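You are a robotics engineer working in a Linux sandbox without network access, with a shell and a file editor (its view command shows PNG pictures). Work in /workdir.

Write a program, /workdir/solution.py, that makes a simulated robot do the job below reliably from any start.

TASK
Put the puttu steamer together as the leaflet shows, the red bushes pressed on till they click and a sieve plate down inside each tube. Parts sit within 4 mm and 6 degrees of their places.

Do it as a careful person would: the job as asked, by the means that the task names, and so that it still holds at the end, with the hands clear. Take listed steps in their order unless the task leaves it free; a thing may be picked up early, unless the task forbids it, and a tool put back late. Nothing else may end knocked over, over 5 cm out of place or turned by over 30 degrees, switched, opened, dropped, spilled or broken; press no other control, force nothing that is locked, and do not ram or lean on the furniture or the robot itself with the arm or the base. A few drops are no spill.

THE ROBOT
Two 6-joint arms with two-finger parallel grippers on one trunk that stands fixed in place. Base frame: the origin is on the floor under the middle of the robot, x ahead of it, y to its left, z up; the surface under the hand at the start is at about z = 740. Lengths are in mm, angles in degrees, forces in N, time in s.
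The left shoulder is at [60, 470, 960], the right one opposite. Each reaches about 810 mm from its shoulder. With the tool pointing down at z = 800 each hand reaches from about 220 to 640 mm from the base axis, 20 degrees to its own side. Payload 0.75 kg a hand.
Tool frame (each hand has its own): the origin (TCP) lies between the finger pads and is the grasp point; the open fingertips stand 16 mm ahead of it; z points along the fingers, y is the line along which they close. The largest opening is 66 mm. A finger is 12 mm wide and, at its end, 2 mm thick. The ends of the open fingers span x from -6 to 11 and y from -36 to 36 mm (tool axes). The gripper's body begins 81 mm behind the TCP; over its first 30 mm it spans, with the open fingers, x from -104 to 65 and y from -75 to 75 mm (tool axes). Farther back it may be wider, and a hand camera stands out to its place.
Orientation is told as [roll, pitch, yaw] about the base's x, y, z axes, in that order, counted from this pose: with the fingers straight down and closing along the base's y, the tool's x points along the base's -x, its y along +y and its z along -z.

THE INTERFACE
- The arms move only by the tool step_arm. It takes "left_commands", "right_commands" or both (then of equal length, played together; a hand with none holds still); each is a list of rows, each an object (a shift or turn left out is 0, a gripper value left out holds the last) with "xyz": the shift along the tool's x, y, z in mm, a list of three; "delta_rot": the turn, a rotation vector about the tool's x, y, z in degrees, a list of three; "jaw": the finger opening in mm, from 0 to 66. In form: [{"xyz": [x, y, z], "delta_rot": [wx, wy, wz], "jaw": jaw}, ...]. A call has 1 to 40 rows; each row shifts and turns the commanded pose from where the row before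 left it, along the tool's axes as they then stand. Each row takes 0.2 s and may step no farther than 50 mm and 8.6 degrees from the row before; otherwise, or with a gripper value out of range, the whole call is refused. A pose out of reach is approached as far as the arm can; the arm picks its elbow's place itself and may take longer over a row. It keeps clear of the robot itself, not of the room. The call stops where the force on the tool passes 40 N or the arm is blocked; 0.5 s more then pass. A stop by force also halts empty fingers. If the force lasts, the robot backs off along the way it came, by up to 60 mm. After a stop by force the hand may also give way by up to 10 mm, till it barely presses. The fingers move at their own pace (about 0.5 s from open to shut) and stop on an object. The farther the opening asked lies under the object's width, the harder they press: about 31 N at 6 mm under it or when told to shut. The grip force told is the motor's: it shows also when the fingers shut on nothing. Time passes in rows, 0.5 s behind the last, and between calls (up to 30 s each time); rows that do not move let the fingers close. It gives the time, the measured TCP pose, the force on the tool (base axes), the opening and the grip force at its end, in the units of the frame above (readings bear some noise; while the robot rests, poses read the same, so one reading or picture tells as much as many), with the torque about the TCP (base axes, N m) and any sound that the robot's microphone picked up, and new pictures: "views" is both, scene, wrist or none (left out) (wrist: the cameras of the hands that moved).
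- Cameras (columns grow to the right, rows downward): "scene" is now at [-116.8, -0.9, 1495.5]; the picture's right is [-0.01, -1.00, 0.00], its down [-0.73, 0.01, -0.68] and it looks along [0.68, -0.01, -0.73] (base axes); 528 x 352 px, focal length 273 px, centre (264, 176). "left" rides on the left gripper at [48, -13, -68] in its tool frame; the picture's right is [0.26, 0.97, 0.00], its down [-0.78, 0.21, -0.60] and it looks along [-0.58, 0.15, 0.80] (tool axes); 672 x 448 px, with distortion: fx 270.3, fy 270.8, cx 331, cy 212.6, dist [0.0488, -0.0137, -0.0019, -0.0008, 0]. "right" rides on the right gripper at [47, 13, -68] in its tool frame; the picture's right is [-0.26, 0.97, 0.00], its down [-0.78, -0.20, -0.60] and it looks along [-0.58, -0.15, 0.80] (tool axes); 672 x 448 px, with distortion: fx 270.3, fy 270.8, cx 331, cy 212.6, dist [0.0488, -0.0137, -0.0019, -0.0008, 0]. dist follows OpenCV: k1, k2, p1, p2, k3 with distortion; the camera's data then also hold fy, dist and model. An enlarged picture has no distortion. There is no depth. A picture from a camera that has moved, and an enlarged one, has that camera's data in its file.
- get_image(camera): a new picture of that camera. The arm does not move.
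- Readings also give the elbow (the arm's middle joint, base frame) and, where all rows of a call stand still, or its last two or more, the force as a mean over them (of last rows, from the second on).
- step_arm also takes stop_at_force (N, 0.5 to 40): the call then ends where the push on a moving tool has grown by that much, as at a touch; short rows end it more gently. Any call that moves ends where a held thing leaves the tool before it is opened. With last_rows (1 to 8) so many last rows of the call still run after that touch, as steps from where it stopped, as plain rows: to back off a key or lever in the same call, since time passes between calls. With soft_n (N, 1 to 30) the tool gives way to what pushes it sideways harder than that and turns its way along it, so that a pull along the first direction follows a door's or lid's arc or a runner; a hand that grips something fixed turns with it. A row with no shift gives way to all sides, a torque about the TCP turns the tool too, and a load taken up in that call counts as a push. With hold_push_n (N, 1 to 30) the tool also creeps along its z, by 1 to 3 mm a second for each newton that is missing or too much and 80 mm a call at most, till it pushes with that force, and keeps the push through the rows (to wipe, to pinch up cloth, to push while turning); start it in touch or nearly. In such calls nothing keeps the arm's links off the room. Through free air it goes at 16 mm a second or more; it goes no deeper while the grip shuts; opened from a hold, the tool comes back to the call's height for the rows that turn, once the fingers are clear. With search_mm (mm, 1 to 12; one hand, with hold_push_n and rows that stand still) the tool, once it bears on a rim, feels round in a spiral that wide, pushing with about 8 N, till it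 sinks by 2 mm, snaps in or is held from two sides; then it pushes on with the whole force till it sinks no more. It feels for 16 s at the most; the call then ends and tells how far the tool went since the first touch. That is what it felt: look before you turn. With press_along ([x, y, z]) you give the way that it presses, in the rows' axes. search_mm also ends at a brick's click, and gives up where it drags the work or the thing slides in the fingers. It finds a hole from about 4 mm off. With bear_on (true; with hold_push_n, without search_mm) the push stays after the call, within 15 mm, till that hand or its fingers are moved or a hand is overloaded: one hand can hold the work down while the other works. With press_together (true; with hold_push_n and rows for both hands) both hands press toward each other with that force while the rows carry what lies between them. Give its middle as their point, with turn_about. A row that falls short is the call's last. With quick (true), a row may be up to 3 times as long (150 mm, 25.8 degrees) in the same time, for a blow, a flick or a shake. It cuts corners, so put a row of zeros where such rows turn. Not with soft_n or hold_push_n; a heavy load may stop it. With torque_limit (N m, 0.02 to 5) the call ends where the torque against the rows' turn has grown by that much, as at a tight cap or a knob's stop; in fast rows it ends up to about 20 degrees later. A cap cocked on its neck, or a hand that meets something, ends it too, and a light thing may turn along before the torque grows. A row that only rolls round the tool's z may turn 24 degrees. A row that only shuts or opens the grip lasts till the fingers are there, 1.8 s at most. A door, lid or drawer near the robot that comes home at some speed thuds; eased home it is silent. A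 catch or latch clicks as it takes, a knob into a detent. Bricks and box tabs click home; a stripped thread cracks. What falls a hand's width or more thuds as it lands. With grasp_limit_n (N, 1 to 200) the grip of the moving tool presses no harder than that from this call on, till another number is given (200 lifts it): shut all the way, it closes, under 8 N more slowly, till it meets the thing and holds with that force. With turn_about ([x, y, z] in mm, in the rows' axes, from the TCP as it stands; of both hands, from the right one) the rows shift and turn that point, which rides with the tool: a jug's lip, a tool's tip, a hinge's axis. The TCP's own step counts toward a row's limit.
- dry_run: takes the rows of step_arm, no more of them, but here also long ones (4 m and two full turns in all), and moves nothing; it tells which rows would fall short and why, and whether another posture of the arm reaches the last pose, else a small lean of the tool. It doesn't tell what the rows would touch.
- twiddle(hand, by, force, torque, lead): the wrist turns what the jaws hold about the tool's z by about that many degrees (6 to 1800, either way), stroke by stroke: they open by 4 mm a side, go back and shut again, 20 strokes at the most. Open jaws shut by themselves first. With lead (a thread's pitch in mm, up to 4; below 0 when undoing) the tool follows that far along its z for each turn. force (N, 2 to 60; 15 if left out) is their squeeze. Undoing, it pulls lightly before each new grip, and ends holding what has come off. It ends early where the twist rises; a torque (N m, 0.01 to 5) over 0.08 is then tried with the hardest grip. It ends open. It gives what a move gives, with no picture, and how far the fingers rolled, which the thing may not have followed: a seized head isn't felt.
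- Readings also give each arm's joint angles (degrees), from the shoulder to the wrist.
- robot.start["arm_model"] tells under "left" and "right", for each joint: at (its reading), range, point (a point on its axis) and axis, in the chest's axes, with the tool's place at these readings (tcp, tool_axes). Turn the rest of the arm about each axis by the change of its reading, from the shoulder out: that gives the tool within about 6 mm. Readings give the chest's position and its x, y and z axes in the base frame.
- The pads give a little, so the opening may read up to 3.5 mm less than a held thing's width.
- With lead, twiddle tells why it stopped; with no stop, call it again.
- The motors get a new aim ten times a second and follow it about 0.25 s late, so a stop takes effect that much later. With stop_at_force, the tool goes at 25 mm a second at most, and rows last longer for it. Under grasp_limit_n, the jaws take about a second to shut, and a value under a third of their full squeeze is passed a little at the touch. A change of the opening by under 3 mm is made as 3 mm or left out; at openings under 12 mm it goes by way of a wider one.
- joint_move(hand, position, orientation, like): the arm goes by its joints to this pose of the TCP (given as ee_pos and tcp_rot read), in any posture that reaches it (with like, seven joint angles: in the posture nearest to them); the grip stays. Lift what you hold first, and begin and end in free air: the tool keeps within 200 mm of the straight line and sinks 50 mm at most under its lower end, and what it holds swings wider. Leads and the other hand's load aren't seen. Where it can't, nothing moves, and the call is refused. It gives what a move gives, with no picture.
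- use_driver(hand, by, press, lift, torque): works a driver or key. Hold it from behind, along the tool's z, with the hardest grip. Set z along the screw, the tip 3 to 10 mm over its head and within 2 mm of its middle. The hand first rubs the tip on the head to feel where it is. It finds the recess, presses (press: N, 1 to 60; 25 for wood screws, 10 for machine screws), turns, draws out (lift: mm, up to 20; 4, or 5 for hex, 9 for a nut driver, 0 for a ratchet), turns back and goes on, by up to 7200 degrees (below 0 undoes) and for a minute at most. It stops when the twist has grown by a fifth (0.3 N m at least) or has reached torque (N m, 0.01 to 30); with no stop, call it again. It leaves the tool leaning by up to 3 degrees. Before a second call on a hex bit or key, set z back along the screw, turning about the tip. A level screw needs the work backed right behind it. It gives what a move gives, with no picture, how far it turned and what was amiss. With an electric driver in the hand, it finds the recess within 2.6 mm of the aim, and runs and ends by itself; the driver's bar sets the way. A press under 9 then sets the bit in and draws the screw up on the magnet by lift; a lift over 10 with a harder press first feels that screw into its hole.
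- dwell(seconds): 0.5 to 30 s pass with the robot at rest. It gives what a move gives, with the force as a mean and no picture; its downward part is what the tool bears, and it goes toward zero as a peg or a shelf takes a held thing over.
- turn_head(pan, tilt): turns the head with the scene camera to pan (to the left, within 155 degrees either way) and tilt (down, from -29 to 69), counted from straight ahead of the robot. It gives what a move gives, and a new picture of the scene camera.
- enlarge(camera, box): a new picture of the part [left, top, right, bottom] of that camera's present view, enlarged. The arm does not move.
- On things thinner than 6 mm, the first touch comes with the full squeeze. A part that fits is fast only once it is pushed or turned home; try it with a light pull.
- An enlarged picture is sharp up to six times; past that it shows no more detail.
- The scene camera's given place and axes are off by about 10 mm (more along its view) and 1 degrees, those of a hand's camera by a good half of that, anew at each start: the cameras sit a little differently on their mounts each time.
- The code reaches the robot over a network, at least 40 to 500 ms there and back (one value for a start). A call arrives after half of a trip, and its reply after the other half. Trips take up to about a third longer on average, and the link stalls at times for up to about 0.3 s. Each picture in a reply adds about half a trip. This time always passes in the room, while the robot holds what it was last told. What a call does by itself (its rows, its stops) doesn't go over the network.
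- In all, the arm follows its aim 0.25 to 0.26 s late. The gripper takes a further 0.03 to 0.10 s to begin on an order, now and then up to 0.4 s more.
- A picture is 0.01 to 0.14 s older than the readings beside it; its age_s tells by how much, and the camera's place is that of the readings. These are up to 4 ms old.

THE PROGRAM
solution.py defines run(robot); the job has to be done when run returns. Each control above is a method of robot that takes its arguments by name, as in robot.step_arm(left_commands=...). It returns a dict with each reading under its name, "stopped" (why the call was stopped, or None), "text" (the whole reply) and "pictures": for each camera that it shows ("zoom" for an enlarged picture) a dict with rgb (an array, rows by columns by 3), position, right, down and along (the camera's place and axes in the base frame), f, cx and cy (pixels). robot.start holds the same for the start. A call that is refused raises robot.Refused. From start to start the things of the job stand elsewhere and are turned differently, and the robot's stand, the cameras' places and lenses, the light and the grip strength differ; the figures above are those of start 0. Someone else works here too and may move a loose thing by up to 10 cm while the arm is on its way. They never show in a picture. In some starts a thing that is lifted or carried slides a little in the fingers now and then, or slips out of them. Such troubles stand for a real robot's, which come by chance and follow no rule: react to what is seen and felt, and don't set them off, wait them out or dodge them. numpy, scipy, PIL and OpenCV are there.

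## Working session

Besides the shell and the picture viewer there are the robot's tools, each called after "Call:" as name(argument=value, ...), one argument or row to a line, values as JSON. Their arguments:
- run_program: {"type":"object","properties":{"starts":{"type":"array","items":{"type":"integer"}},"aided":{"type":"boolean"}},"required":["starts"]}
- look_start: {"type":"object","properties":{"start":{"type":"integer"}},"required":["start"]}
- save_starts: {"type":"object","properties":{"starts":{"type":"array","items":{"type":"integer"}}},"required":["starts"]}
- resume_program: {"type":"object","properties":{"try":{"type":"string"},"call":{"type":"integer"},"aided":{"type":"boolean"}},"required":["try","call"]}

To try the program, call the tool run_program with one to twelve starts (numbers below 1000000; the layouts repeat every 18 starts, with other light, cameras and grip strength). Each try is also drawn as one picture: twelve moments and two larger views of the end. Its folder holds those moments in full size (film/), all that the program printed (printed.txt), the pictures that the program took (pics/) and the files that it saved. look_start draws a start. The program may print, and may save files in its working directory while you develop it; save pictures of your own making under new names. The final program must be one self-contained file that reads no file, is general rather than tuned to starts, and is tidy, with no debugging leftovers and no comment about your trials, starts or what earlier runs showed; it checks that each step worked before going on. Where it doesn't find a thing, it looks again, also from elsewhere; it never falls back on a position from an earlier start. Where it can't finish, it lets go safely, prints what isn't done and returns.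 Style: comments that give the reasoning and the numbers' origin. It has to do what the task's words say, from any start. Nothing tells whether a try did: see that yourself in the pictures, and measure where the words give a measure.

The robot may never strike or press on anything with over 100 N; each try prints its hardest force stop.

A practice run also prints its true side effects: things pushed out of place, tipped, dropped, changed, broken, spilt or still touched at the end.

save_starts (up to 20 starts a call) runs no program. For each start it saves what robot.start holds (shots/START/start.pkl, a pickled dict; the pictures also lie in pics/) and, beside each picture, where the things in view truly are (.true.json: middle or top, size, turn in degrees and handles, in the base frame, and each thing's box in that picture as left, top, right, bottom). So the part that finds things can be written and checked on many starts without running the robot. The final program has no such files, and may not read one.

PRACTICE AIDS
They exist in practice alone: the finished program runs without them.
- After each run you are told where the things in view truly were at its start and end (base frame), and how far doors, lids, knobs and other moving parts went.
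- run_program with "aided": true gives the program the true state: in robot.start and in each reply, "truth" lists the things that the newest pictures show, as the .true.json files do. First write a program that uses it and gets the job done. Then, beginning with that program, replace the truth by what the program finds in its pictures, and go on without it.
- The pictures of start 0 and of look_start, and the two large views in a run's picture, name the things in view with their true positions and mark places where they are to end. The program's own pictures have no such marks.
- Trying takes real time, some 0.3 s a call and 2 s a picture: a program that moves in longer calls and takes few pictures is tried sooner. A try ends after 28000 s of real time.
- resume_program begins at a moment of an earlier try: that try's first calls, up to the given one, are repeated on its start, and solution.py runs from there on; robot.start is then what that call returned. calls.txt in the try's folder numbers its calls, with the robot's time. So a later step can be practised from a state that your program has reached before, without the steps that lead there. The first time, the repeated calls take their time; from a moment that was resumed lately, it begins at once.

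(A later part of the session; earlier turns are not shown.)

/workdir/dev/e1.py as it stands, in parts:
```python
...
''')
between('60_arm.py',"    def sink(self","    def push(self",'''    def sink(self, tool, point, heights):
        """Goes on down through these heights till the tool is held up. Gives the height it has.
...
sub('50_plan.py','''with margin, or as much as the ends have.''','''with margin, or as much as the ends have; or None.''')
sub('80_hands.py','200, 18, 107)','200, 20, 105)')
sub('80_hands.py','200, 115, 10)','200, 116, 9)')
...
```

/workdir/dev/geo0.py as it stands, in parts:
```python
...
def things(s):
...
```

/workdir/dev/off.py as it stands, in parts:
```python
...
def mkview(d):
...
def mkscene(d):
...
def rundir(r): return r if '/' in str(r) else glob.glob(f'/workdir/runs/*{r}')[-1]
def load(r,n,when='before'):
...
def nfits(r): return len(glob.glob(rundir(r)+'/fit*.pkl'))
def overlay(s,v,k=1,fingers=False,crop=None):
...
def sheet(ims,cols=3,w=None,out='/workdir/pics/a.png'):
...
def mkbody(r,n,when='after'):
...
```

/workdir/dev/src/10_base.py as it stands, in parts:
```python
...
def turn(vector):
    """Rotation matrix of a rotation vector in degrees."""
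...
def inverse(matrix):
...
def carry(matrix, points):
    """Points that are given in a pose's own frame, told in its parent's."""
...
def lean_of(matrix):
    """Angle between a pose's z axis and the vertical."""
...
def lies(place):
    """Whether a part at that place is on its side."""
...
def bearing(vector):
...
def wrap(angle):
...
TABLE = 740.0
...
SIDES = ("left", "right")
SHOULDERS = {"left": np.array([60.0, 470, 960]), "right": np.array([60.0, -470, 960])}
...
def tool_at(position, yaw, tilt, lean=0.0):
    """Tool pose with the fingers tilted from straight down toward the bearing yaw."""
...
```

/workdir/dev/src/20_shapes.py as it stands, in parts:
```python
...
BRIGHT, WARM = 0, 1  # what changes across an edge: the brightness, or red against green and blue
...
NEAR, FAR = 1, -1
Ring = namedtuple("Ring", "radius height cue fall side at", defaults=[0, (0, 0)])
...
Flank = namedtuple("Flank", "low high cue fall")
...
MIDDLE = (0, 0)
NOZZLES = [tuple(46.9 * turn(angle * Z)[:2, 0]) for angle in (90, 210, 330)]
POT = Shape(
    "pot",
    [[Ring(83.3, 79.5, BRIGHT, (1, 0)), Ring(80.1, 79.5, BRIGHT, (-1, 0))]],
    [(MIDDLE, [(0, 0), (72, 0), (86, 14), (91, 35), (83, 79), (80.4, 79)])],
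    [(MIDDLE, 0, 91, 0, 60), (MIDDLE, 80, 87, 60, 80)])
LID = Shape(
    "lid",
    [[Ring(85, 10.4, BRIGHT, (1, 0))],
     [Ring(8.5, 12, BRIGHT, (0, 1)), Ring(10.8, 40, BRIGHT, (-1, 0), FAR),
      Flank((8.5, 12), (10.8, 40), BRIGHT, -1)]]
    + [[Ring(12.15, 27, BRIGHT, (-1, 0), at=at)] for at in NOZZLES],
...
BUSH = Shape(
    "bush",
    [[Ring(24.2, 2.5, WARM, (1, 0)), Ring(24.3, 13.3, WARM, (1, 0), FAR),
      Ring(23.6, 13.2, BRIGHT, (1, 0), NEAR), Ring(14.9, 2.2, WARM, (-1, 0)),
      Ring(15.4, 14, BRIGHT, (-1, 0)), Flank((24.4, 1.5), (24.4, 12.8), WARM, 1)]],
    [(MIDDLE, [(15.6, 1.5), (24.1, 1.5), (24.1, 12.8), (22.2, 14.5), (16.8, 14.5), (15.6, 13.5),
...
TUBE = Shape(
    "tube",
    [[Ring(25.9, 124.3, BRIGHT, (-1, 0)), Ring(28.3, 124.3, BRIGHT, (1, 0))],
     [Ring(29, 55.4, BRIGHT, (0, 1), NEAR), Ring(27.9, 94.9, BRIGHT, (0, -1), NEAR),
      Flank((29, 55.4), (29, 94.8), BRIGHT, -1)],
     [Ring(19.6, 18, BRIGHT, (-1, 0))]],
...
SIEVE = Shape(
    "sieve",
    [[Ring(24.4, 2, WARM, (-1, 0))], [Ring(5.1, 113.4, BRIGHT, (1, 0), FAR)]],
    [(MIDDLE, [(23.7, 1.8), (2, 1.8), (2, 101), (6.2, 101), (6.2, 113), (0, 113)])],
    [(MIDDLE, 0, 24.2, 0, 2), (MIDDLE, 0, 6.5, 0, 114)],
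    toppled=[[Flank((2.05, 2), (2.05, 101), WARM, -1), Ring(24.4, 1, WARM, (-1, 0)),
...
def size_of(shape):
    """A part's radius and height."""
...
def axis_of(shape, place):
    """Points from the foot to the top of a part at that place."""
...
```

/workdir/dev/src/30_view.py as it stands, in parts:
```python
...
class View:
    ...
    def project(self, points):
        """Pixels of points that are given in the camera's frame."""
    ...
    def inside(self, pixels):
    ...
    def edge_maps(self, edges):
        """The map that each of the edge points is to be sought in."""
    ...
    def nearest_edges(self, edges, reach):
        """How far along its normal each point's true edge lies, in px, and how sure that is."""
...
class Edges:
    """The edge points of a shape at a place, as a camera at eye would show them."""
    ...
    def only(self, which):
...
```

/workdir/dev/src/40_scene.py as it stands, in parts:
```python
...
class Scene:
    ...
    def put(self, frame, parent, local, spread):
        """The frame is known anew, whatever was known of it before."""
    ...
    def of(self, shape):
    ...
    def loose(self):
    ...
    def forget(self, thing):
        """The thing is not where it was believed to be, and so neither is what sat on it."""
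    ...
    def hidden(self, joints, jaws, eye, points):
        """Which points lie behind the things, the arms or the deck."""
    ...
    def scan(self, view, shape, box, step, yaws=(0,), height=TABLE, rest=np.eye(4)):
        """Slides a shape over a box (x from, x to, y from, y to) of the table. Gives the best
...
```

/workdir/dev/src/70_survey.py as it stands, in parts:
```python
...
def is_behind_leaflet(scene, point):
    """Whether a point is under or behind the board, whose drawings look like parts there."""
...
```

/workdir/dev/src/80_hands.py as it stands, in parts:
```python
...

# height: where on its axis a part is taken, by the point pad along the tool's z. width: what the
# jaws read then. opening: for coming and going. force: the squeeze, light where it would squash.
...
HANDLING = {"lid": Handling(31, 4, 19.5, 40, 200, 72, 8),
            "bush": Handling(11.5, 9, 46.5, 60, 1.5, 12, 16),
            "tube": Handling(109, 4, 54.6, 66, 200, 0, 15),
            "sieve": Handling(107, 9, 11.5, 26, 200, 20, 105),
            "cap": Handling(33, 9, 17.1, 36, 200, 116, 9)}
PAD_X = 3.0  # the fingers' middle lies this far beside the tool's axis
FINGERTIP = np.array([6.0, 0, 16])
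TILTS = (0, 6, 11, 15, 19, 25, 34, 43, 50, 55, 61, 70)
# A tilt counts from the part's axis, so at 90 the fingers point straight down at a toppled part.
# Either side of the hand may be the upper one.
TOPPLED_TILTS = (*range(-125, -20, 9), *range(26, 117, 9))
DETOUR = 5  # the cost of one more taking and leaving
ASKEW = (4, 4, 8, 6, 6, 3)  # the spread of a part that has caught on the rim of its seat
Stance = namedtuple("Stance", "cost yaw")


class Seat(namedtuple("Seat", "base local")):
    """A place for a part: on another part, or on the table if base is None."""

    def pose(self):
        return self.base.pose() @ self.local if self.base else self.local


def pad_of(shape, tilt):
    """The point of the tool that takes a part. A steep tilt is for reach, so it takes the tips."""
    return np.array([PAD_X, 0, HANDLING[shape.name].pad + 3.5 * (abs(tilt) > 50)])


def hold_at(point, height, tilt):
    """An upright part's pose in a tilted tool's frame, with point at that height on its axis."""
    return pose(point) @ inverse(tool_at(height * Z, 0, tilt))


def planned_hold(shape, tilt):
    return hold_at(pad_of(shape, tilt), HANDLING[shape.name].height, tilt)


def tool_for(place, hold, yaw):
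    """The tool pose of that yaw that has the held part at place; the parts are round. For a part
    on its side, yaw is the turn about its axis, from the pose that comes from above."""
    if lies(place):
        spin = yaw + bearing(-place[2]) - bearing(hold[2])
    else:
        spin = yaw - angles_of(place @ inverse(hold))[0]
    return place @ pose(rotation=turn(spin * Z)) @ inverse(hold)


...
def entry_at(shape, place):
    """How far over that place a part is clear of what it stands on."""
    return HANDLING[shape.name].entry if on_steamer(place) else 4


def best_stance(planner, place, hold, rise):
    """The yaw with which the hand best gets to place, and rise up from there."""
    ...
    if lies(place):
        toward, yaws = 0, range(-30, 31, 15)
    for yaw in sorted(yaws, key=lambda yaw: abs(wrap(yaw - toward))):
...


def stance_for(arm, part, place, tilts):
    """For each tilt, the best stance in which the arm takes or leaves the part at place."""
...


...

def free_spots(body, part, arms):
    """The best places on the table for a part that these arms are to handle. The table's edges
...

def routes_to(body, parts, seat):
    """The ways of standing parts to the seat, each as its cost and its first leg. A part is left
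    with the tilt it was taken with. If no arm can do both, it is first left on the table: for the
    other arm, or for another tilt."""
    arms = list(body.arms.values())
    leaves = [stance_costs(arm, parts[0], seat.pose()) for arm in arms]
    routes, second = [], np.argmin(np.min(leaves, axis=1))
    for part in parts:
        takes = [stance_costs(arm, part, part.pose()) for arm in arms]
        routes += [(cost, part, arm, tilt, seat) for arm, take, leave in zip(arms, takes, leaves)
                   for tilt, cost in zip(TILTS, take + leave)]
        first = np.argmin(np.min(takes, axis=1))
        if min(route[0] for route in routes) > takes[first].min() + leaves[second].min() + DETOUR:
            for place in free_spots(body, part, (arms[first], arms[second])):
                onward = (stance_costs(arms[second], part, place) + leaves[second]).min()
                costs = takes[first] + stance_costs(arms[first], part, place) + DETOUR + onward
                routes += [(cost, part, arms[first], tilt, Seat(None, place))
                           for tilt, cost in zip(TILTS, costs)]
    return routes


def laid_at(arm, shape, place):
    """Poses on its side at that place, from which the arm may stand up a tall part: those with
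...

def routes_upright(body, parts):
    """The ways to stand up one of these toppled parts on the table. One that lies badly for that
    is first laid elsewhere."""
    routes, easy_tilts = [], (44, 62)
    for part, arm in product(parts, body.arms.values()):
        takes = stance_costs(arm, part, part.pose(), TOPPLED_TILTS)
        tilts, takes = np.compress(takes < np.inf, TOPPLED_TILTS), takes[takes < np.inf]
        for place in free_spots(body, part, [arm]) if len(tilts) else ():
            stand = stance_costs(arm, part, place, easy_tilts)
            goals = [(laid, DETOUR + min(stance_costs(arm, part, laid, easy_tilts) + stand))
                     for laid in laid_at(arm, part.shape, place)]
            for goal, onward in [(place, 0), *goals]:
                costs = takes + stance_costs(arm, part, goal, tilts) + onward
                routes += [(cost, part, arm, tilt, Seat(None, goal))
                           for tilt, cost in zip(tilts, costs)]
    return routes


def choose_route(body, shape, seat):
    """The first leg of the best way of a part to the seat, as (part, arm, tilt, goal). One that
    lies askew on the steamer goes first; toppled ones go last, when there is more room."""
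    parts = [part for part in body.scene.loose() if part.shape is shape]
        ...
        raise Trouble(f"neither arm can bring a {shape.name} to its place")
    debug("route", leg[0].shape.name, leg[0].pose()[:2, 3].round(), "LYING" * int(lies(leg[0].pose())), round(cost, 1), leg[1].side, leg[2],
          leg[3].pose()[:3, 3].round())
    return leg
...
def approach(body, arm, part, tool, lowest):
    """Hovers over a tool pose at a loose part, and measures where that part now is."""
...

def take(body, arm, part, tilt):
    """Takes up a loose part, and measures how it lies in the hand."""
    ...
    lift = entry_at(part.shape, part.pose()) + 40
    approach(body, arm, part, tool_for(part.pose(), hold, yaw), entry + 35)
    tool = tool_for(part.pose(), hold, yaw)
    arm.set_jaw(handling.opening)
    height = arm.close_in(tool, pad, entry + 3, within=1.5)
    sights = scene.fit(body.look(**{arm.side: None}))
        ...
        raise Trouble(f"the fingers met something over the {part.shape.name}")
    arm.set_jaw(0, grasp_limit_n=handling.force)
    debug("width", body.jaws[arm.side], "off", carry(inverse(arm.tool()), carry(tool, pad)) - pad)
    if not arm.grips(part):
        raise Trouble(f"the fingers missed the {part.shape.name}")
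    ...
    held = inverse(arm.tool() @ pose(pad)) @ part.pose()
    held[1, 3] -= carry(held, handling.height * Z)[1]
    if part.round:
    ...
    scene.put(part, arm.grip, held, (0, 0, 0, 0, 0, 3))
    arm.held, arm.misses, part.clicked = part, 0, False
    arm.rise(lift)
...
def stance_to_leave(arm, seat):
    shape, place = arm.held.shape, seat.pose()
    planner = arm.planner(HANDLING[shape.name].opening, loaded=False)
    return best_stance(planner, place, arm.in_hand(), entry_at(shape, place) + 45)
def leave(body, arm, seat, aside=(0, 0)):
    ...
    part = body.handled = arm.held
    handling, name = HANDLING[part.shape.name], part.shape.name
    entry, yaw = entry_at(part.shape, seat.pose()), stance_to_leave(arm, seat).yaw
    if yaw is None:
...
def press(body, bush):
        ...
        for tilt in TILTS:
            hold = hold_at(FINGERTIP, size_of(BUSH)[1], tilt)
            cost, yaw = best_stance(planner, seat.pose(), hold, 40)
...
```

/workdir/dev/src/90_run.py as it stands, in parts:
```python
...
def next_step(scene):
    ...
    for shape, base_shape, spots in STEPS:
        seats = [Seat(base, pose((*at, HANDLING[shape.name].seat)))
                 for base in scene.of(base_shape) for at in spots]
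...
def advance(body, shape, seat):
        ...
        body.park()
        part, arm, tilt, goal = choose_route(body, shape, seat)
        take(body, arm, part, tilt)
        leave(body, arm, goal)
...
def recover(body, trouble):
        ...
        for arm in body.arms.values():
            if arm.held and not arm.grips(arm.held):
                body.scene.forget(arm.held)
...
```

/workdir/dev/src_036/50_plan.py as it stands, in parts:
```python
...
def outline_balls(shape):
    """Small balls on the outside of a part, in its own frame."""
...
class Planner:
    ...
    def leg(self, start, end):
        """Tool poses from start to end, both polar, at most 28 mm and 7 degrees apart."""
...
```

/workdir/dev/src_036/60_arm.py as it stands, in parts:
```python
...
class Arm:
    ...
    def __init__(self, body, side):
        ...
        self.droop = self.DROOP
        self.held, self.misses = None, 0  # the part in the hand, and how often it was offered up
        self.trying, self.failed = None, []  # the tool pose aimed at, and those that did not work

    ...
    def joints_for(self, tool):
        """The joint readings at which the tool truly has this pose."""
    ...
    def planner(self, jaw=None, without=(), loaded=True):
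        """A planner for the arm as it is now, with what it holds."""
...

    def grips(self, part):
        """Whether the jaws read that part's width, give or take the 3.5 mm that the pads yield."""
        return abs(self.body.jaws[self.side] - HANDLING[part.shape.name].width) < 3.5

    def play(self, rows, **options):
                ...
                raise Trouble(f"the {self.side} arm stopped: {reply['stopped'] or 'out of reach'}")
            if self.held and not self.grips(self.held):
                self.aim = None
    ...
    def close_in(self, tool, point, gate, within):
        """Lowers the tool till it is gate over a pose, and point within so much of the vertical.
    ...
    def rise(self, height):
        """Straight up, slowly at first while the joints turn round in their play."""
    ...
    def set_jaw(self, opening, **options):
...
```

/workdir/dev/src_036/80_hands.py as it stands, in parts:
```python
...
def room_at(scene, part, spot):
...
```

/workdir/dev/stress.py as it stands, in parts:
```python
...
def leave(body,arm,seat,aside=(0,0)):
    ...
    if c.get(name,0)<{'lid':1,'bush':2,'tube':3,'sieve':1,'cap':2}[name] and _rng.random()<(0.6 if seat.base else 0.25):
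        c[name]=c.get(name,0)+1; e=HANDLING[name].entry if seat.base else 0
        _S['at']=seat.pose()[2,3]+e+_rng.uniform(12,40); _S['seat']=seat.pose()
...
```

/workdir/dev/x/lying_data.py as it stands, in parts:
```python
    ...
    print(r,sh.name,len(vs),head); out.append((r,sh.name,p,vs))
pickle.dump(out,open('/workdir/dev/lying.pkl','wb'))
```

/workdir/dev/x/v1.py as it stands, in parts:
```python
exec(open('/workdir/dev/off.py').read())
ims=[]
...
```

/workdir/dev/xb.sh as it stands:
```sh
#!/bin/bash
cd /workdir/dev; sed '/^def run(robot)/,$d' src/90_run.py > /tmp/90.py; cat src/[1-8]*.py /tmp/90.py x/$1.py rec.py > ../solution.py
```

View /workdir/pics/a.png

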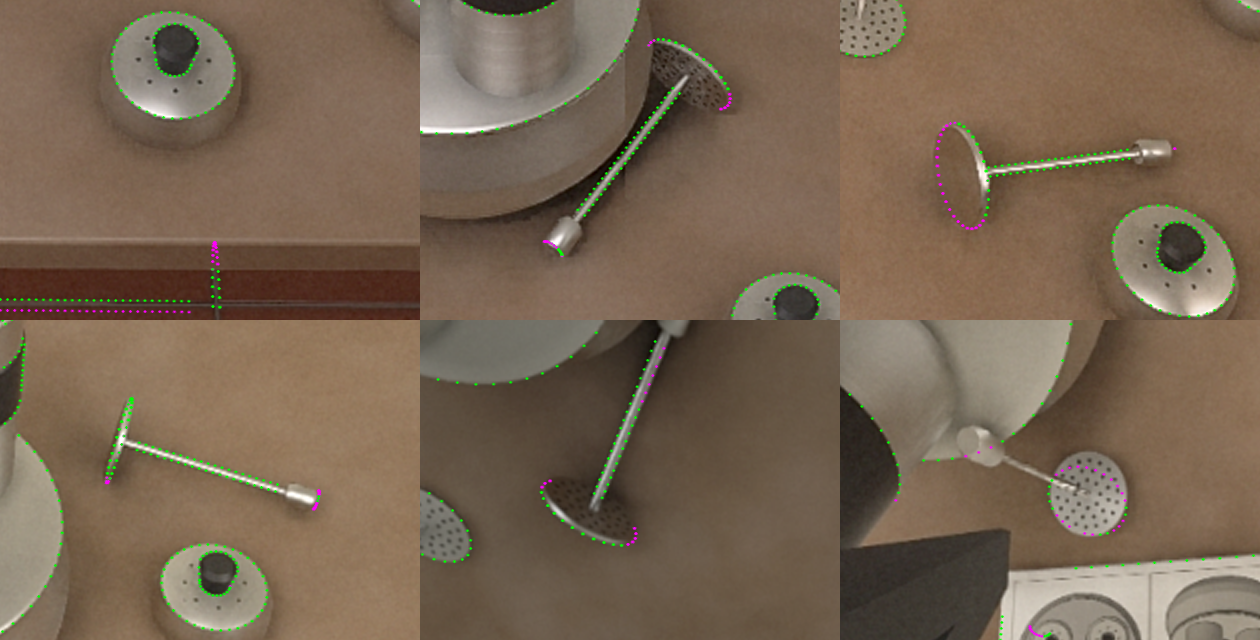

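```bash
cd /workdir/dev; cp -r src src_037; python3 - <<'E'
exec(open('sub.py').read())
between('80_hands.py','# height: where on its axis','def tool_for(','''PAD_X = 3.0  # the fingers' middle lies this far beside the tool's axis
FINGERTIP = np.array([6.0, 0, 16])


class Grasp(namedtuple("Grasp", "height depth width opening force tilt aside roll",
                       defaults=[200, 0, 0, 0])):
    """A way to hold a part. It is taken at that height, and so far aside from its axis, by the
    point at that depth along the tool's z. The jaws come and go with opening, squeeze with force
    and then read width. The fingers are tilted from the part's axis, then rolled about theirs."""

    @property
    def pad(self):
        """The point of the tool that takes the part. A steep tilt is for reach: by the tips."""
        return np.array([PAD_X, 0, self.depth + 3.5 * (abs(self.tilt) > 50)])

    @property
    def hold(self):
        """The part's pose in the tool frame."""
        return (pose(self.pad, turn(self.roll * Z))
                @ inverse(tool_at((-self.aside, 0, self.height), 0, self.tilt)))

    def tilted(self, *tilts):
        return [self._replace(tilt=tilt) for tilt in tilts]


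# The bush is squeezed so lightly that it stays round.
GRASPS = {"lid": Grasp(31, 4, 19.5, 40), "bush": Grasp(11.5, 9, 46.5, 60, force=1.5),
          "tube": Grasp(109, 4, 54.6, 66), "sieve": Grasp(107, 9, 11.5, 26),
          "cap": Grasp(33, 9, 17.1, 36)}
TILTS = (0, 6, 11, 15, 19, 25, 34, 43, 50, 55, 61, 70)
# At a tilt of 90 the fingers point straight down at a toppled part; far past it the hand would
# touch the part. If its top is hemmed in, it is taken by its foot, its rod or its plate's faces.
TOPPLED_TILTS = np.r_[-125:-20:9, 26:117:9]
TOPPLED_GRASPS = {
    "tube": [*GRASPS["tube"].tilted(*TOPPLED_TILTS),
             *GRASPS["tube"]._replace(height=16).tilted(*(180 - TOPPLED_TILTS[::2]))],
    "sieve": [*GRASPS["sieve"].tilted(*TOPPLED_TILTS),
              *Grasp(55, 9, 3, 22).tilted(*range(-107, -50, 18), *range(53, 110, 18)),
              *(Grasp(1, 9, 2, 24, tilt=90, aside=15, roll=roll) for roll in (-90, 90))]}
# The height of a part's foot over that of the part it sits on, and how far over that it meets it.
SEAT_HEIGHTS = {"lid": 72, "bush": 12, "tube": 0, "sieve": 20, "cap": 116}
ENTRIES = {"lid": 8, "bush": 16, "tube": 15, "sieve": 105, "cap": 9}
DETOUR = 5  # the cost of one more taking and leaving
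ASKEW = (4, 4, 8, 6, 6, 3)  # the spread of a part that has caught on the rim of its seat
Stance = namedtuple("Stance", "cost yaw")


class Seat(namedtuple("Seat", "base local")):
    """A place for a part: on another part, or on the table if base is None."""

    def pose(self):
        return self.base.pose() @ self.local if self.base else self.local


''')
sub('80_hands.py','HANDLING[shape.name].entry if on_steamer','ENTRIES[shape.name] if on_steamer')
sub('80_hands.py','range(-30, 31, 15)','range(-45, 46, 15)')
between('80_hands.py','def stance_for(','def free_spots(','''def stances_for(arm, part, place, grasps):
    """For each grasp, the best stance in which the arm takes or leaves the part at place."""
    return [best_stance(arm.planner(grasp.opening, without=[part]), place, grasp.hold,
                        entry_at(part.shape, place) + 50) for grasp in grasps]


def stance_costs(arm, part, place, grasps):
    """The costs of those stances. A slight slant is best, and a grip by the tips is less sure."""
    tilts = np.abs(wrap(np.array([grasp.tilt for grasp in grasps])))
    costs = [stance.cost for stance in stances_for(arm, part, place, grasps)]
    return costs + ((np.abs(tilts - lean_of(place)) - 10) / 35) ** 2 + (tilts > 50)


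''')
between('80_hands.py','def routes_to(','def laid_at(','''def routes_to(body, parts, seat):
    """The ways of standing parts to the seat, each as its cost and its first leg. A part is left
    with the tilt it was taken with. If no arm can do both, it is first left on the table: for the
    other arm, or for another tilt."""
    arms, grasps = list(body.arms.values()), GRASPS[parts[0].shape.name].tilted(*TILTS)
    leaves = [stance_costs(arm, parts[0], seat.pose(), grasps) for arm in arms]
    routes, second = [], np.argmin(np.min(leaves, axis=1))
    for part in parts:
        takes = [stance_costs(arm, part, part.pose(), grasps) for arm in arms]
        routes += [(cost, part, arm, grasp, seat) for arm, take, leave in zip(arms, takes, leaves)
                   for grasp, cost in zip(grasps, take + leave)]
        first = np.argmin(np.min(takes, axis=1))
        if min(route[0] for route in routes) > takes[first].min() + leaves[second].min() + DETOUR:
            for place in free_spots(body, part, (arms[first], arms[second])):
                onward = min(stance_costs(arms[second], part, place, grasps) + leaves[second])
                costs = takes[first] + stance_costs(arms[first], part, place, grasps)
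                routes += [(cost + DETOUR + onward, part, arms[first], grasp, Seat(None, place))
                           for grasp, cost in zip(grasps, costs)]
    return routes


''')
between('80_hands.py','def routes_upright(','def choose_route(','''def routes_upright(body, parts):
    """The ways to stand up one of these toppled parts on the table. One that lies badly for that
    is first laid elsewhere."""
    name, routes = parts[0].shape.name, []
    easy = GRASPS[name].tilted(44, 62)
    for part, arm in product(parts, body.arms.values()):
        takes = stance_costs(arm, part, part.pose(), TOPPLED_GRASPS[name])
        worthy = np.flatnonzero(takes < takes.min() + 20)
        grasps, takes = [TOPPLED_GRASPS[name][n] for n in worthy], takes[worthy]
        for place in free_spots(body, part, [arm]) if grasps else ():
            stand = stance_costs(arm, part, place, easy)
            goals = [(laid, DETOUR + min(stance_costs(arm, part, laid, easy) + stand))
                     for laid in laid_at(arm, part.shape, place)]
            for goal, onward in [(place, 0), *goals]:
                costs = takes + stance_costs(arm, part, goal, grasps) + onward
                routes += [(cost, part, arm, grasp, Seat(None, goal))
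                           for grasp, cost in zip(grasps, costs)]
    return routes


''')
sub('80_hands.py','as (part, arm, tilt, goal)','as (part, arm, grasp, goal)')
sub('80_hands.py','leg[1].side, leg[2],\n          leg[3].pose()[:3, 3].round())','leg[1].side, leg[2].height, leg[2].tilt,\n          leg[3].pose()[:3, 3].round())')
between('80_hands.py','def take(','    approach(body, arm, part, tool_for','''def take(body, arm, part, grasp):
    """Takes up a loose part, and measures how it lies in the hand."""
    scene, hold, pad = body.scene, grasp.hold, grasp.pad
    (_, yaw), = stances_for(arm, part, part.pose(), [grasp])
    radius, top = size_of(part.shape)
    # At entry the fingertips are level with its top; lift takes it well clear of where it stood.
    entry = (radius if lies(part.pose()) else top - grasp.height) + FINGERTIP[2] - pad[2]
    lift = entry_at(part.shape, part.pose()) + 40
''')
sub('80_hands.py','''    arm.set_jaw(handling.opening)
    height = arm.close_in(tool, pad''','''    arm.set_jaw(grasp.opening)
    height = arm.close_in(tool, pad''')
sub('80_hands.py','grasp_limit_n=handling.force','grasp_limit_n=grasp.force')
sub('80_hands.py','if not arm.grips(part):','if not arm.has(grasp):')
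sub('80_hands.py','carry(held, handling.height * Z)[1]','carry(held @ inverse(hold), pad)[1]')
sub('80_hands.py','arm.held, arm.misses, part.clicked = part, 0, False','arm.held, arm.grasp, arm.misses, part.clicked = part, grasp, 0, False')
sub('80_hands.py','''    planner = arm.planner(HANDLING[shape.name].opening, loaded=False)''','''    planner = arm.planner(arm.grasp.opening, loaded=False)''')
sub('80_hands.py','''    handling, name = HANDLING[part.shape.name], part.shape.name
''','''    name = part.shape.name
''')
sub('80_hands.py','''    arm.set_jaw(handling.opening)
    arm.rise(50)''','''    arm.set_jaw(arm.grasp.opening)
    arm.rise(50)''')
sub('80_hands.py','hold = hold_at(FINGERTIP, size_of(BUSH)[1], tilt)','hold = pose(FINGERTIP) @ inverse(tool_at(size_of(BUSH)[1] * Z, 0, tilt))')
sub('60_arm.py','''    def grips(self, part):
        """Whether the jaws read that part's width, give or take the 3.5 mm that the pads yield."""
        return abs(self.body.jaws[self.side] - HANDLING[part.shape.name].width) < 3.5''','''    def has(self, grasp):
        """Whether the jaws read that grasp's width, give or take the 3.5 mm that the pads yield."""
        return abs(self.body.jaws[self.side] - grasp.width) < 3.5''')
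sub('60_arm.py','not self.grips(self.held)','not self.has(self.grasp)')
sub('60_arm.py','''        self.held, self.misses = None, 0  # the part in the hand, and how often it was offered up
''','''        self.held, self.grasp = None, None  # the part in the hand, and how it is held
        self.misses = 0  # how often it was offered to its seat in vain
''')
sub('90_run.py','not arm.grips(arm.held)','not arm.has(arm.grasp)')
sub('90_run.py','HANDLING[shape.name].seat','SEAT_HEIGHTS[shape.name]')
sub('90_run.py','''part, arm, tilt, goal = choose_route(body, shape, seat)
        take(body, arm, part, tilt)''','''part, arm, grasp, goal = choose_route(body, shape, seat)
        take(body, arm, part, grasp)''')
E
sed -i 's/HANDLING\[name\].entry/ENTRIES[name]/' stress.py; grep -n "HANDLING\|handling\|hold_at\|planned_hold\|pad_of\|stance_for" src/*.py rec.py
cat > x/right2.py <<'E'
exec(open('/workdir/dev/off.py').read())
import time
rng=np.random.default_rng(int(sys.argv[1]))
def debug(*a): pass
def potgap(s,shape,pl):
    pts=carry(pl,outline_balls(shape._replace(bulk=[(MIDDLE,0,24.2,0,2),(MIDDLE,0,2,0,50),(MIDDLE,0,2,25,75),(MIDDLE,0,2,50,100),(MIDDLE,0,6.2,101,114)]) if shape is SIEVE else shape)[:,:3])
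    q=carry(inverse(s.of(POT)[0].pose()),pts); return (np.hypot(q[:,0],q[:,1])-np.interp(q[:,2],[0,14,35,79],[72,86,91,83])).min()
for r in sys.argv[2:]:
  for shape in (TUBE,SIEVE,SIEVE):
    for k in range(4):
        b=mkbody(r,26); s=b.scene; s.wanted=(); b.arms["left"].held=b.arms["right"].held=None
        lid=s.of(LID)[0]; pot=s.of(POT)[0]
        s.put(lid,pot,pose((0,0,72)),np.zeros(6))
        for at,bu in zip(NOZZLES,s.of(BUSH)): s.put(bu,lid,pose((*at,12)),np.zeros(6))
        n=3 if shape is SIEVE else 2
        for t,bu in list(zip(s.of(TUBE),s.of(BUSH)))[:n]: s.put(t,bu,pose(),np.zeros(6))
        if shape is SIEVE:
            for v,t in list(zip(s.of(SIEVE),s.of(TUBE)))[:2]: s.put(v,t,pose((0,0,20)),np.zeros(6))
        part=s.of(shape)[-1]
        b.joints={h:b.arms[h].joints_for(tool_at((250,0.96*SHOULDERS[h][1],1130),0,0)) for h in SIDES}
        while 1:
            a=rng.uniform(0,360); yaw=rng.uniform(0,360); R=200
            while 1:
                p=pot.pose()[:3,3]+R*turn(a*Z)[:,0]; p[2]=TABLE; pl=pose(p,turn(yaw*Z))@shape.rest; R-=2
                if potgap(s,shape,pl)<2: break
            s.things.remove(pot); ok=room_at(s,axis_of(shape,pl),part)>24; s.things.append(pot)
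            if ok and not is_behind_leaflet(s,p) and p[0]>240: break
        s.put(part,None,pl,np.zeros(6))
        t=time.process_time(); R=routes_upright(b,[part]); by={}
        for x in R: by[x[3].height]=min(by.get(x[3].height,1e9),round(x[0]))  if x[0]<np.inf else by.get(x[3].height,1e9)
        best=min(R,key=lambda x:x[0],default=None)
        print(r[9:],shape.name,p[:2].round(),'at',round(a),'axis',round(wrap(yaw-a)),'->',None if best is None else (best[2].side[0],best[3].height,int(best[3].tilt),"LAY"*int(lies(best[4].local))),{k:v for k,v in by.items() if v<1e9},'cpu',round(time.process_time()-t),flush=True)
E
OMP_NUM_THREADS=1 timeout 500 python3 x/right2.py 0 036_start9 036_start4 2>&1 | cut -c1-200 > /tmp/r0.txt & OMP_NUM_THREADS=1 timeout 500 python3 x/right2.py 1 037_start17 037_start23 2>&1 | cut -c1-200 > /tmp/r1.txt; wait; cat /tmp/r0.txt /tmp/r1.txt | tr -d "'"
```

```text
9 tube [320.  84.] at 229 axis -132 -> (r, 16, 100, LAY) {16: 10} cpu 24
9 tube [567. 237.] at 15 axis -9 -> (l, 109, 98, LAY) {109: 12, 16: 15} cpu 14
9 tube [479.  52.] at 293 axis 36 -> (l, 109, 107, LAY) {109: 15, 16: 18} cpu 11
9 tube [299. 103.] at 218 axis 44 -> (r, 109, -44, ) {109: 5} cpu 34
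9 sieve [298. 164.] at 196 axis 141 -> (r, 55, 71, ) {55: 12, 1: 19} cpu 21
9 sieve [468.  84.] at 294 axis 67 -> (r, 1, 90, LAY) {55: 23, 1: 19} cpu 14
9 sieve [498.  98.] at 309 axis 63 -> (l, 107, 89, ) {107: 159} cpu 5
9 sieve [400.  61.] at 263 axis 161 -> (l, 1, 90, LAY) {55: 24, 1: 21} cpu 16
9 sieve [483. 122.] at 311 axis -116 -> (r, 55, -71, LAY) {55: 478} cpu 5
9 sieve [374. 335.] at 108 axis 44 -> (l, 55, -53, ) {107: 30, 55: 17, 1: 22} cpu 21
9 sieve [563. 224.] at 10 axis 35 -> (l, 55, -53, ) {107: 29, 55: 10} cpu 18
9 sieve [347.  68.] at 241 axis -8 -> (l, 55, -53, ) {107: 12, 55: 6} cpu 43
4 tube [497.  37.] at 359 axis -6 -> (l, 109, 116, LAY) {109: 12, 16: 28} cpu 17
4 tube [448. 158.] at 49 axis -149 -> (l, 16, 82, LAY) {109: 17, 16: 10} cpu 23
4 tube [490. -25.] at 336 axis 153 -> (r, 16, 251, LAY) {16: 17} cpu 9
4 tube [246. -26.] at 214 axis -92 -> (r, 16, 233, LAY) {16: 24} cpu 7
4 sieve [361. 164.] at 82 axis 143 -> (l, 55, 71, ) {55: 16, 1: 22} cpu 13
4 sieve [426.  88.] at 30 axis -90 -> (l, 1, 90, LAY) {1: 20, 107: 1654} cpu 9
4 sieve [375. -95.] at 283 axis 163 -> (r, 1, 90, LAY) {55: 20, 1: 19} cpu 7
4 sieve [433. -49.] at 316 axis 66 -> (r, 1, 90, LAY) {107: 702, 55: 20, 1: 19} cpu 13
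4 sieve [280. 146.] at 121 axis -67 -> (l, 55, -53, ) {107: 12, 55: 6, 1: 26} cpu 31
4 sieve [241.  73.] at 162 axis 125 -> (l, 1, 90, LAY) {1: 20} cpu 8
17 tube [440. 239.] at 52 axis -70 -> (l, 109, 71, ) {109: 8} cpu 22
17 tube [303. 284.] at 112 axis 40 -> (l, 109, -107, LAY) {109: 12, 16: 19} cpu 24
17 tube [287. 278.] at 119 axis 165 -> (l, 16, 287, LAY) {109: 15, 16: 12} cpu 17
17 tube [315. 276.] at 109 axis 54 -> (l, 109, -107, LAY) {109: 12} cpu 19
17 sieve [421. 205.] at 48 axis 97 -> (l, 1, 90, LAY) {1: 22} cpu 8
17 sieve [406. 283.] at 73 axis 21 -> (l, 55, -53, ) {107: 13, 55: 6, 1: 28} cpu 41
17 sieve [461. 115.] at 346 axis -85 -> (r, 107, 53, ) {1: 28, 107: 13} cpu 12
17 sieve [275. 116.] at 195 axis -95 -> None {} cpu 2
17 sieve [427. 243.] at 58 axis -69 -> (l, 55, 53, ) {107: 14, 55: 13, 1: 22} cpu 25
17 sieve [291.  78.] at 221 axis 110 -> (l, 1, 90, LAY) {1: 250} cpu 8
17 sieve [500. 174.] at 14 axis 176 -> (l, 55, -107, LAY) {55: 21, 1: 22} cpu 13
17 sieve [240. 171.] at 165 axis -143 -> (l, 55, 71, ) {55: 28} cpu 10
23 tube [373.  62.] at 184 axis 87 -> (r, 109, 62, ) {109: 10, 16: 22} cpu 26
23 tube [574. 179.] at 53 axis -118 -> (l, 16, 100, LAY) {16: 10} cpu 12
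23 tube [549. 216.] at 69 axis -140 -> (l, 16, 82, LAY) {109: 23, 16: 10} cpu 17
23 tube [549. 216.] at 69 axis -40 -> (l, 109, 80, ) {109: 8, 16: 17} cpu 26
23 sieve [582. -45.] at 308 axis 2 -> (r, 55, 71, ) {55: 11} cpu 5
23 sieve [584. -20.] at 316 axis -146 -> (r, 55, 71, ) {55: 24} cpu 4
23 sieve [479. 159.] at 99 axis -96 -> (l, 1, 90, LAY) {1: 19} cpu 5
23 sieve [563. -48.] at 301 axis 161 -> (r, 1, 90, LAY) {55: 89, 1: 85} cpu 4
23 sieve [522. 201.] at 77 axis 153 -> (l, 55, 71, ) {55: 14, 1: 19} cpu 12
23 sieve [538. -56.] at 290 axis 57 -> (r, 1, 90, LAY) {55: 86, 1: 85} cpu 6
23 sieve [553. 154.] at 54 axis 119 -> (l, 1, 90, LAY) {55: 34, 1: 19} cpu 8
23 sieve [605. -17.] at 322 axis -170 -> (r, 1, 90, LAY) {55: 91, 1: 88} cpu 5
```

```bash
cd /workdir/dev; cat > x/lying_data2.py <<'E'
exec(open('/workdir/dev/off.py').read())
cases=[('037_start23',SIEVE,(448,-12,755)),('037_start14',SIEVE,(320,-245,755)),('037_start10',SIEVE,(492,-166,755)),('037_start17',SIEVE,(482,145,755)),('037_start23',TUBE,(511,-257,767)),('037_start17',TUBE,(496,203,768)),('037_start10',TUBE,(380,-251,768))]
out=[]
for r,sh,p in cases:
    p=np.array(p,float); vs=[]; head=0; rng=np.random.default_rng(0)
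    for n in rng.permutation(np.arange(30,nfits(r)+1)):
        d=pickle.load(open(f'{rundir(r)}/fit{n:03d}.pkl','rb')); w=d['views'][0]
        big=len(w['png'])>9e5
        if w['camera']=='scene' and (head or not big): continue
        if w['camera']!='scene' and len(vs)-head>=5: continue
        near=[t for t in d['truth'] if np.linalg.norm(np.array(t['centre'])-p)<4]
        if not near: continue
        s=mkscene(d['after']); v=mkview(w); eye=s.cameras[v.camera].pose(v.joints); c=carry(inverse(eye),p); px=v.project(c)
        me=[t for t in s.loose() if t.shape is sh and lies(t.pose()) and np.linalg.norm(axis_of(sh,t.pose())[3]-p)<15]
        if not me: continue
        s.things.remove(me[0])
        if c[2]<20 or c[2]>420 and not big or not ((px>50)&(px<v.size-50)).all() or s.hidden(v.joints,v.jaws,eye[:3,3],p[None])[0]: continue
        head|=big; vs.append((d['after'],w))
        if len(vs)>=6 and head: break
    print(r,sh.name,len(vs),head); out.append((r,sh.name,p,vs))
pickle.dump(out,open('/workdir/dev/lying2.pkl','wb'))
E
python3 x/lying_data2.py
cat > x/v2.py <<'E'
exec(open('/workdir/dev/off.py').read())
cv2.setNumThreads(1)
D=pickle.load(open('/workdir/dev/lying.pkl','rb'))+pickle.load(open('/workdir/dev/lying2.pkl','rb'))
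ims=[]; S=[]
for r,name,p,vs in D:
    if name!='sieve': continue
    for sd,w in vs:
        s=mkscene(sd); v=mkview(w)
        for t in list(s.loose()):
            if t.shape is SIEVE and np.linalg.norm(axis_of(SIEVE,t.pose())[3,:2]-p[:2])<70: s.forget(t)
        share,P=s.scan(v,SIEVE,(p[0]-15,p[0]+15,p[1]-15,p[1]+15),2.5,range(0,360,4),rest=SIEVE.rest)[0]
        sp=P@inverse(SIEVE.rest); x,y=sp[:2,3]
        share,P=s.scan(v,SIEVE,(x-6,x+6,y-6,y+6),1,bearing(sp[:,0])+np.arange(-3,3.1,1),rest=SIEVE.rest)[0]
        eye=s.cameras[v.camera].pose(v.joints); u,w_=v.project(carry(inverse(eye),p)); u=np.clip(u,70,v.size[0]-70); w_=np.clip(w_,70,v.size[1]-70)
        im=overlay(None,v,1.5,crop=(u-70,w_-70,u+70,w_+70)).copy(); cv2.putText(im,f"{len(S)} {share:.2f}",(2,14),0,0.5,(0,255,0)); ims.append(im); S.append((sd,w,P))
sheet(ims,7,182); pickle.dump(S,open('/workdir/dev/sieves.pkl','wb'))
E
python3 x/v2.py
```

```text
037_start23 sieve 5 1
037_start14 sieve 6 1
037_start10 sieve 6 1
037_start17 sieve 0 0
037_start23 tube 3 1
037_start17 tube 3 1
037_start10 tube 3 1
```

View /workdir/pics/a.png

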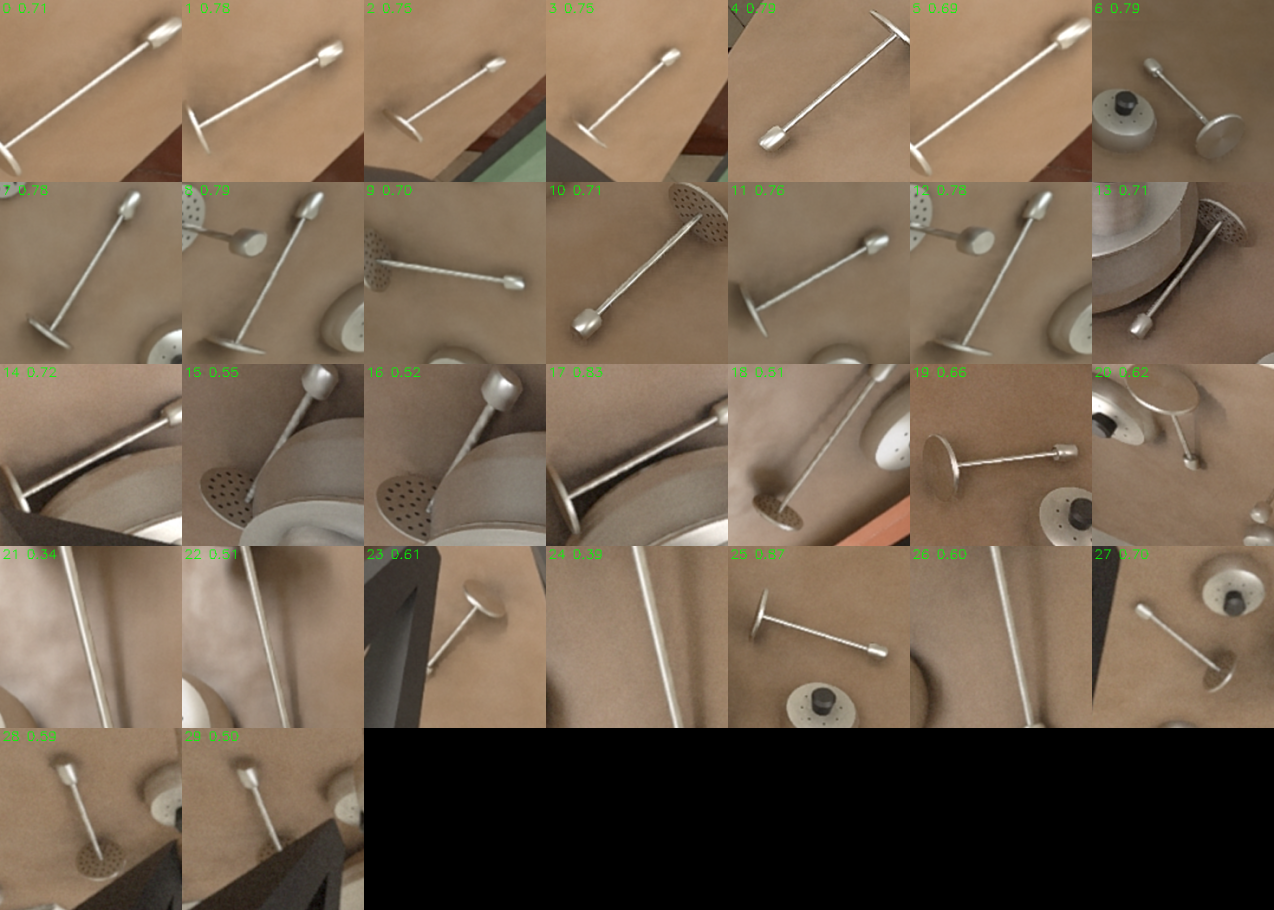

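```bash
cd /workdir/dev; cat > x/v3.py <<'E'
exec(open('/workdir/dev/off.py').read())
cv2.setNumThreads(1)
S=pickle.load(open('/workdir/dev/sieves.pkl','rb'))
C={'rodW':Flank((2.05,2),(2.05,101),WARM,-1),'rodB':Flank((2.05,2),(2.05,101),BRIGHT,1),
'knobW':Flank((5.9,101),(5.9,113),WARM,-1),'knobB':Flank((5.7,101),(5.7,113),BRIGHT,1),
'plW':Ring(24.4,1,WARM,(-1,0)),'plB':Ring(24.4,1,BRIGHT,(1,0)),
'plWf':Ring(24.4,1,WARM,(-1,0),FAR),'plBf':Ring(24.4,1,BRIGHT,(1,0),FAR),
'lowW':Ring(24.3,0,WARM,(0,1),NEAR),'lowB':Ring(24.3,0,BRIGHT,(0,-1),NEAR),'upW':Ring(24.3,2,WARM,(0,-1),NEAR),'upB':Ring(24.3,2,BRIGHT,(0,1),NEAR),
'kfootB':Ring(6,101,BRIGHT,(0,-1),NEAR),'kfootW':Ring(6,101,WARM,(0,1),NEAR),'ktopB':Ring(6,113.6,BRIGHT,(0,1),NEAR),'ktopW':Ring(6,113.6,WARM,(0,-1),NEAR)}
res={k:[] for k in C}
for sd,w,P in S:
    s=mkscene(sd); v=mkview(w); eye=s.cameras[v.camera].pose(v.joints)
    for t in list(s.loose()):
        if t.shape is SIEVE and lies(t.pose()): s.forget(t)
    for k,e in C.items():
        E=Edges(SIEVE._replace(toppled=[[e]]),P,v,eye)
        if len(E)==0: continue
        E=E.only(v.inside(E.pixel)); 
        if len(E)==0: continue
        E=E.only(~s.hidden(v.joints,v.jaws,eye[:3,3],E.point))
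        if len(E)<3: continue
        px=np.round(E.pixel).astype(int); sc=np.mean([m[a[1],a[0]] for m,a in zip(v.edge_maps(E),px)])/255
        o,su=v.nearest_edges(E,2); res[k].append((sc,(su*(abs(o)<1)).mean(),len(E),np.average(o,weights=su+1e-6)))
for k,r in res.items():
    r=np.array(r); print(k,len(r),'scan mean %.2f p15 %.2f | tight %.2f p15 %.2f | n %.0f off %.2f'%(r[:,0].mean(),np.percentile(r[:,0],15),r[:,1].mean(),np.percentile(r[:,1],15),r[:,2].mean(),r[:,3].mean()))
E
python3 x/v3.py
```

```text
rodW 30 scan mean 0.96 p15 0.92 | tight 0.69 p15 0.40 | n 39 off 0.01
rodB 30 scan mean 0.96 p15 0.90 | tight 0.61 p15 0.33 | n 39 off 0.28
knobW 29 scan mean 0.86 p15 0.67 | tight 0.38 p15 0.17 | n 6 off -0.25
knobB 29 scan mean 0.86 p15 0.75 | tight 0.25 p15 0.02 | n 6 off 0.31
plW 26 scan mean 0.48 p15 0.35 | tight 0.30 p15 0.06 | n 26 off 0.13
plB 26 scan mean 0.49 p15 0.28 | tight 0.32 p15 0.11 | n 26 off -0.04
plWf 26 scan mean 0.37 p15 0.07 | tight 0.19 p15 0.00 | n 14 off -0.01
plBf 26 scan mean 0.39 p15 0.09 | tight 0.22 p15 0.00 | n 14 off 0.05
lowW 23 scan mean 0.55 p15 0.22 | tight 0.38 p15 0.00 | n 13 off 0.17
lowB 23 scan mean 0.53 p15 0.21 | tight 0.37 p15 0.00 | n 13 off -0.09
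upW 23 scan mean 0.54 p15 0.31 | tight 0.21 p15 0.00 | n 13 off 0.05
upB 23 scan mean 0.65 p15 0.46 | tight 0.24 p15 0.00 | n 13 off -0.20
kfootB 29 scan mean 0.16 p15 0.01 | tight 0.08 p15 0.00 | n 12 off -0.21
kfootW 29 scan mean 0.10 p15 0.00 | tight 0.05 p15 0.00 | n 12 off 0.16
ktopB 27 scan mean 0.49 p15 0.35 | tight 0.23 p15 0.00 | n 11 off 0.30
ktopW 27 scan mean 0.57 p15 0.33 | tight 0.27 p15 0.00 | n 11 off -0.17
```

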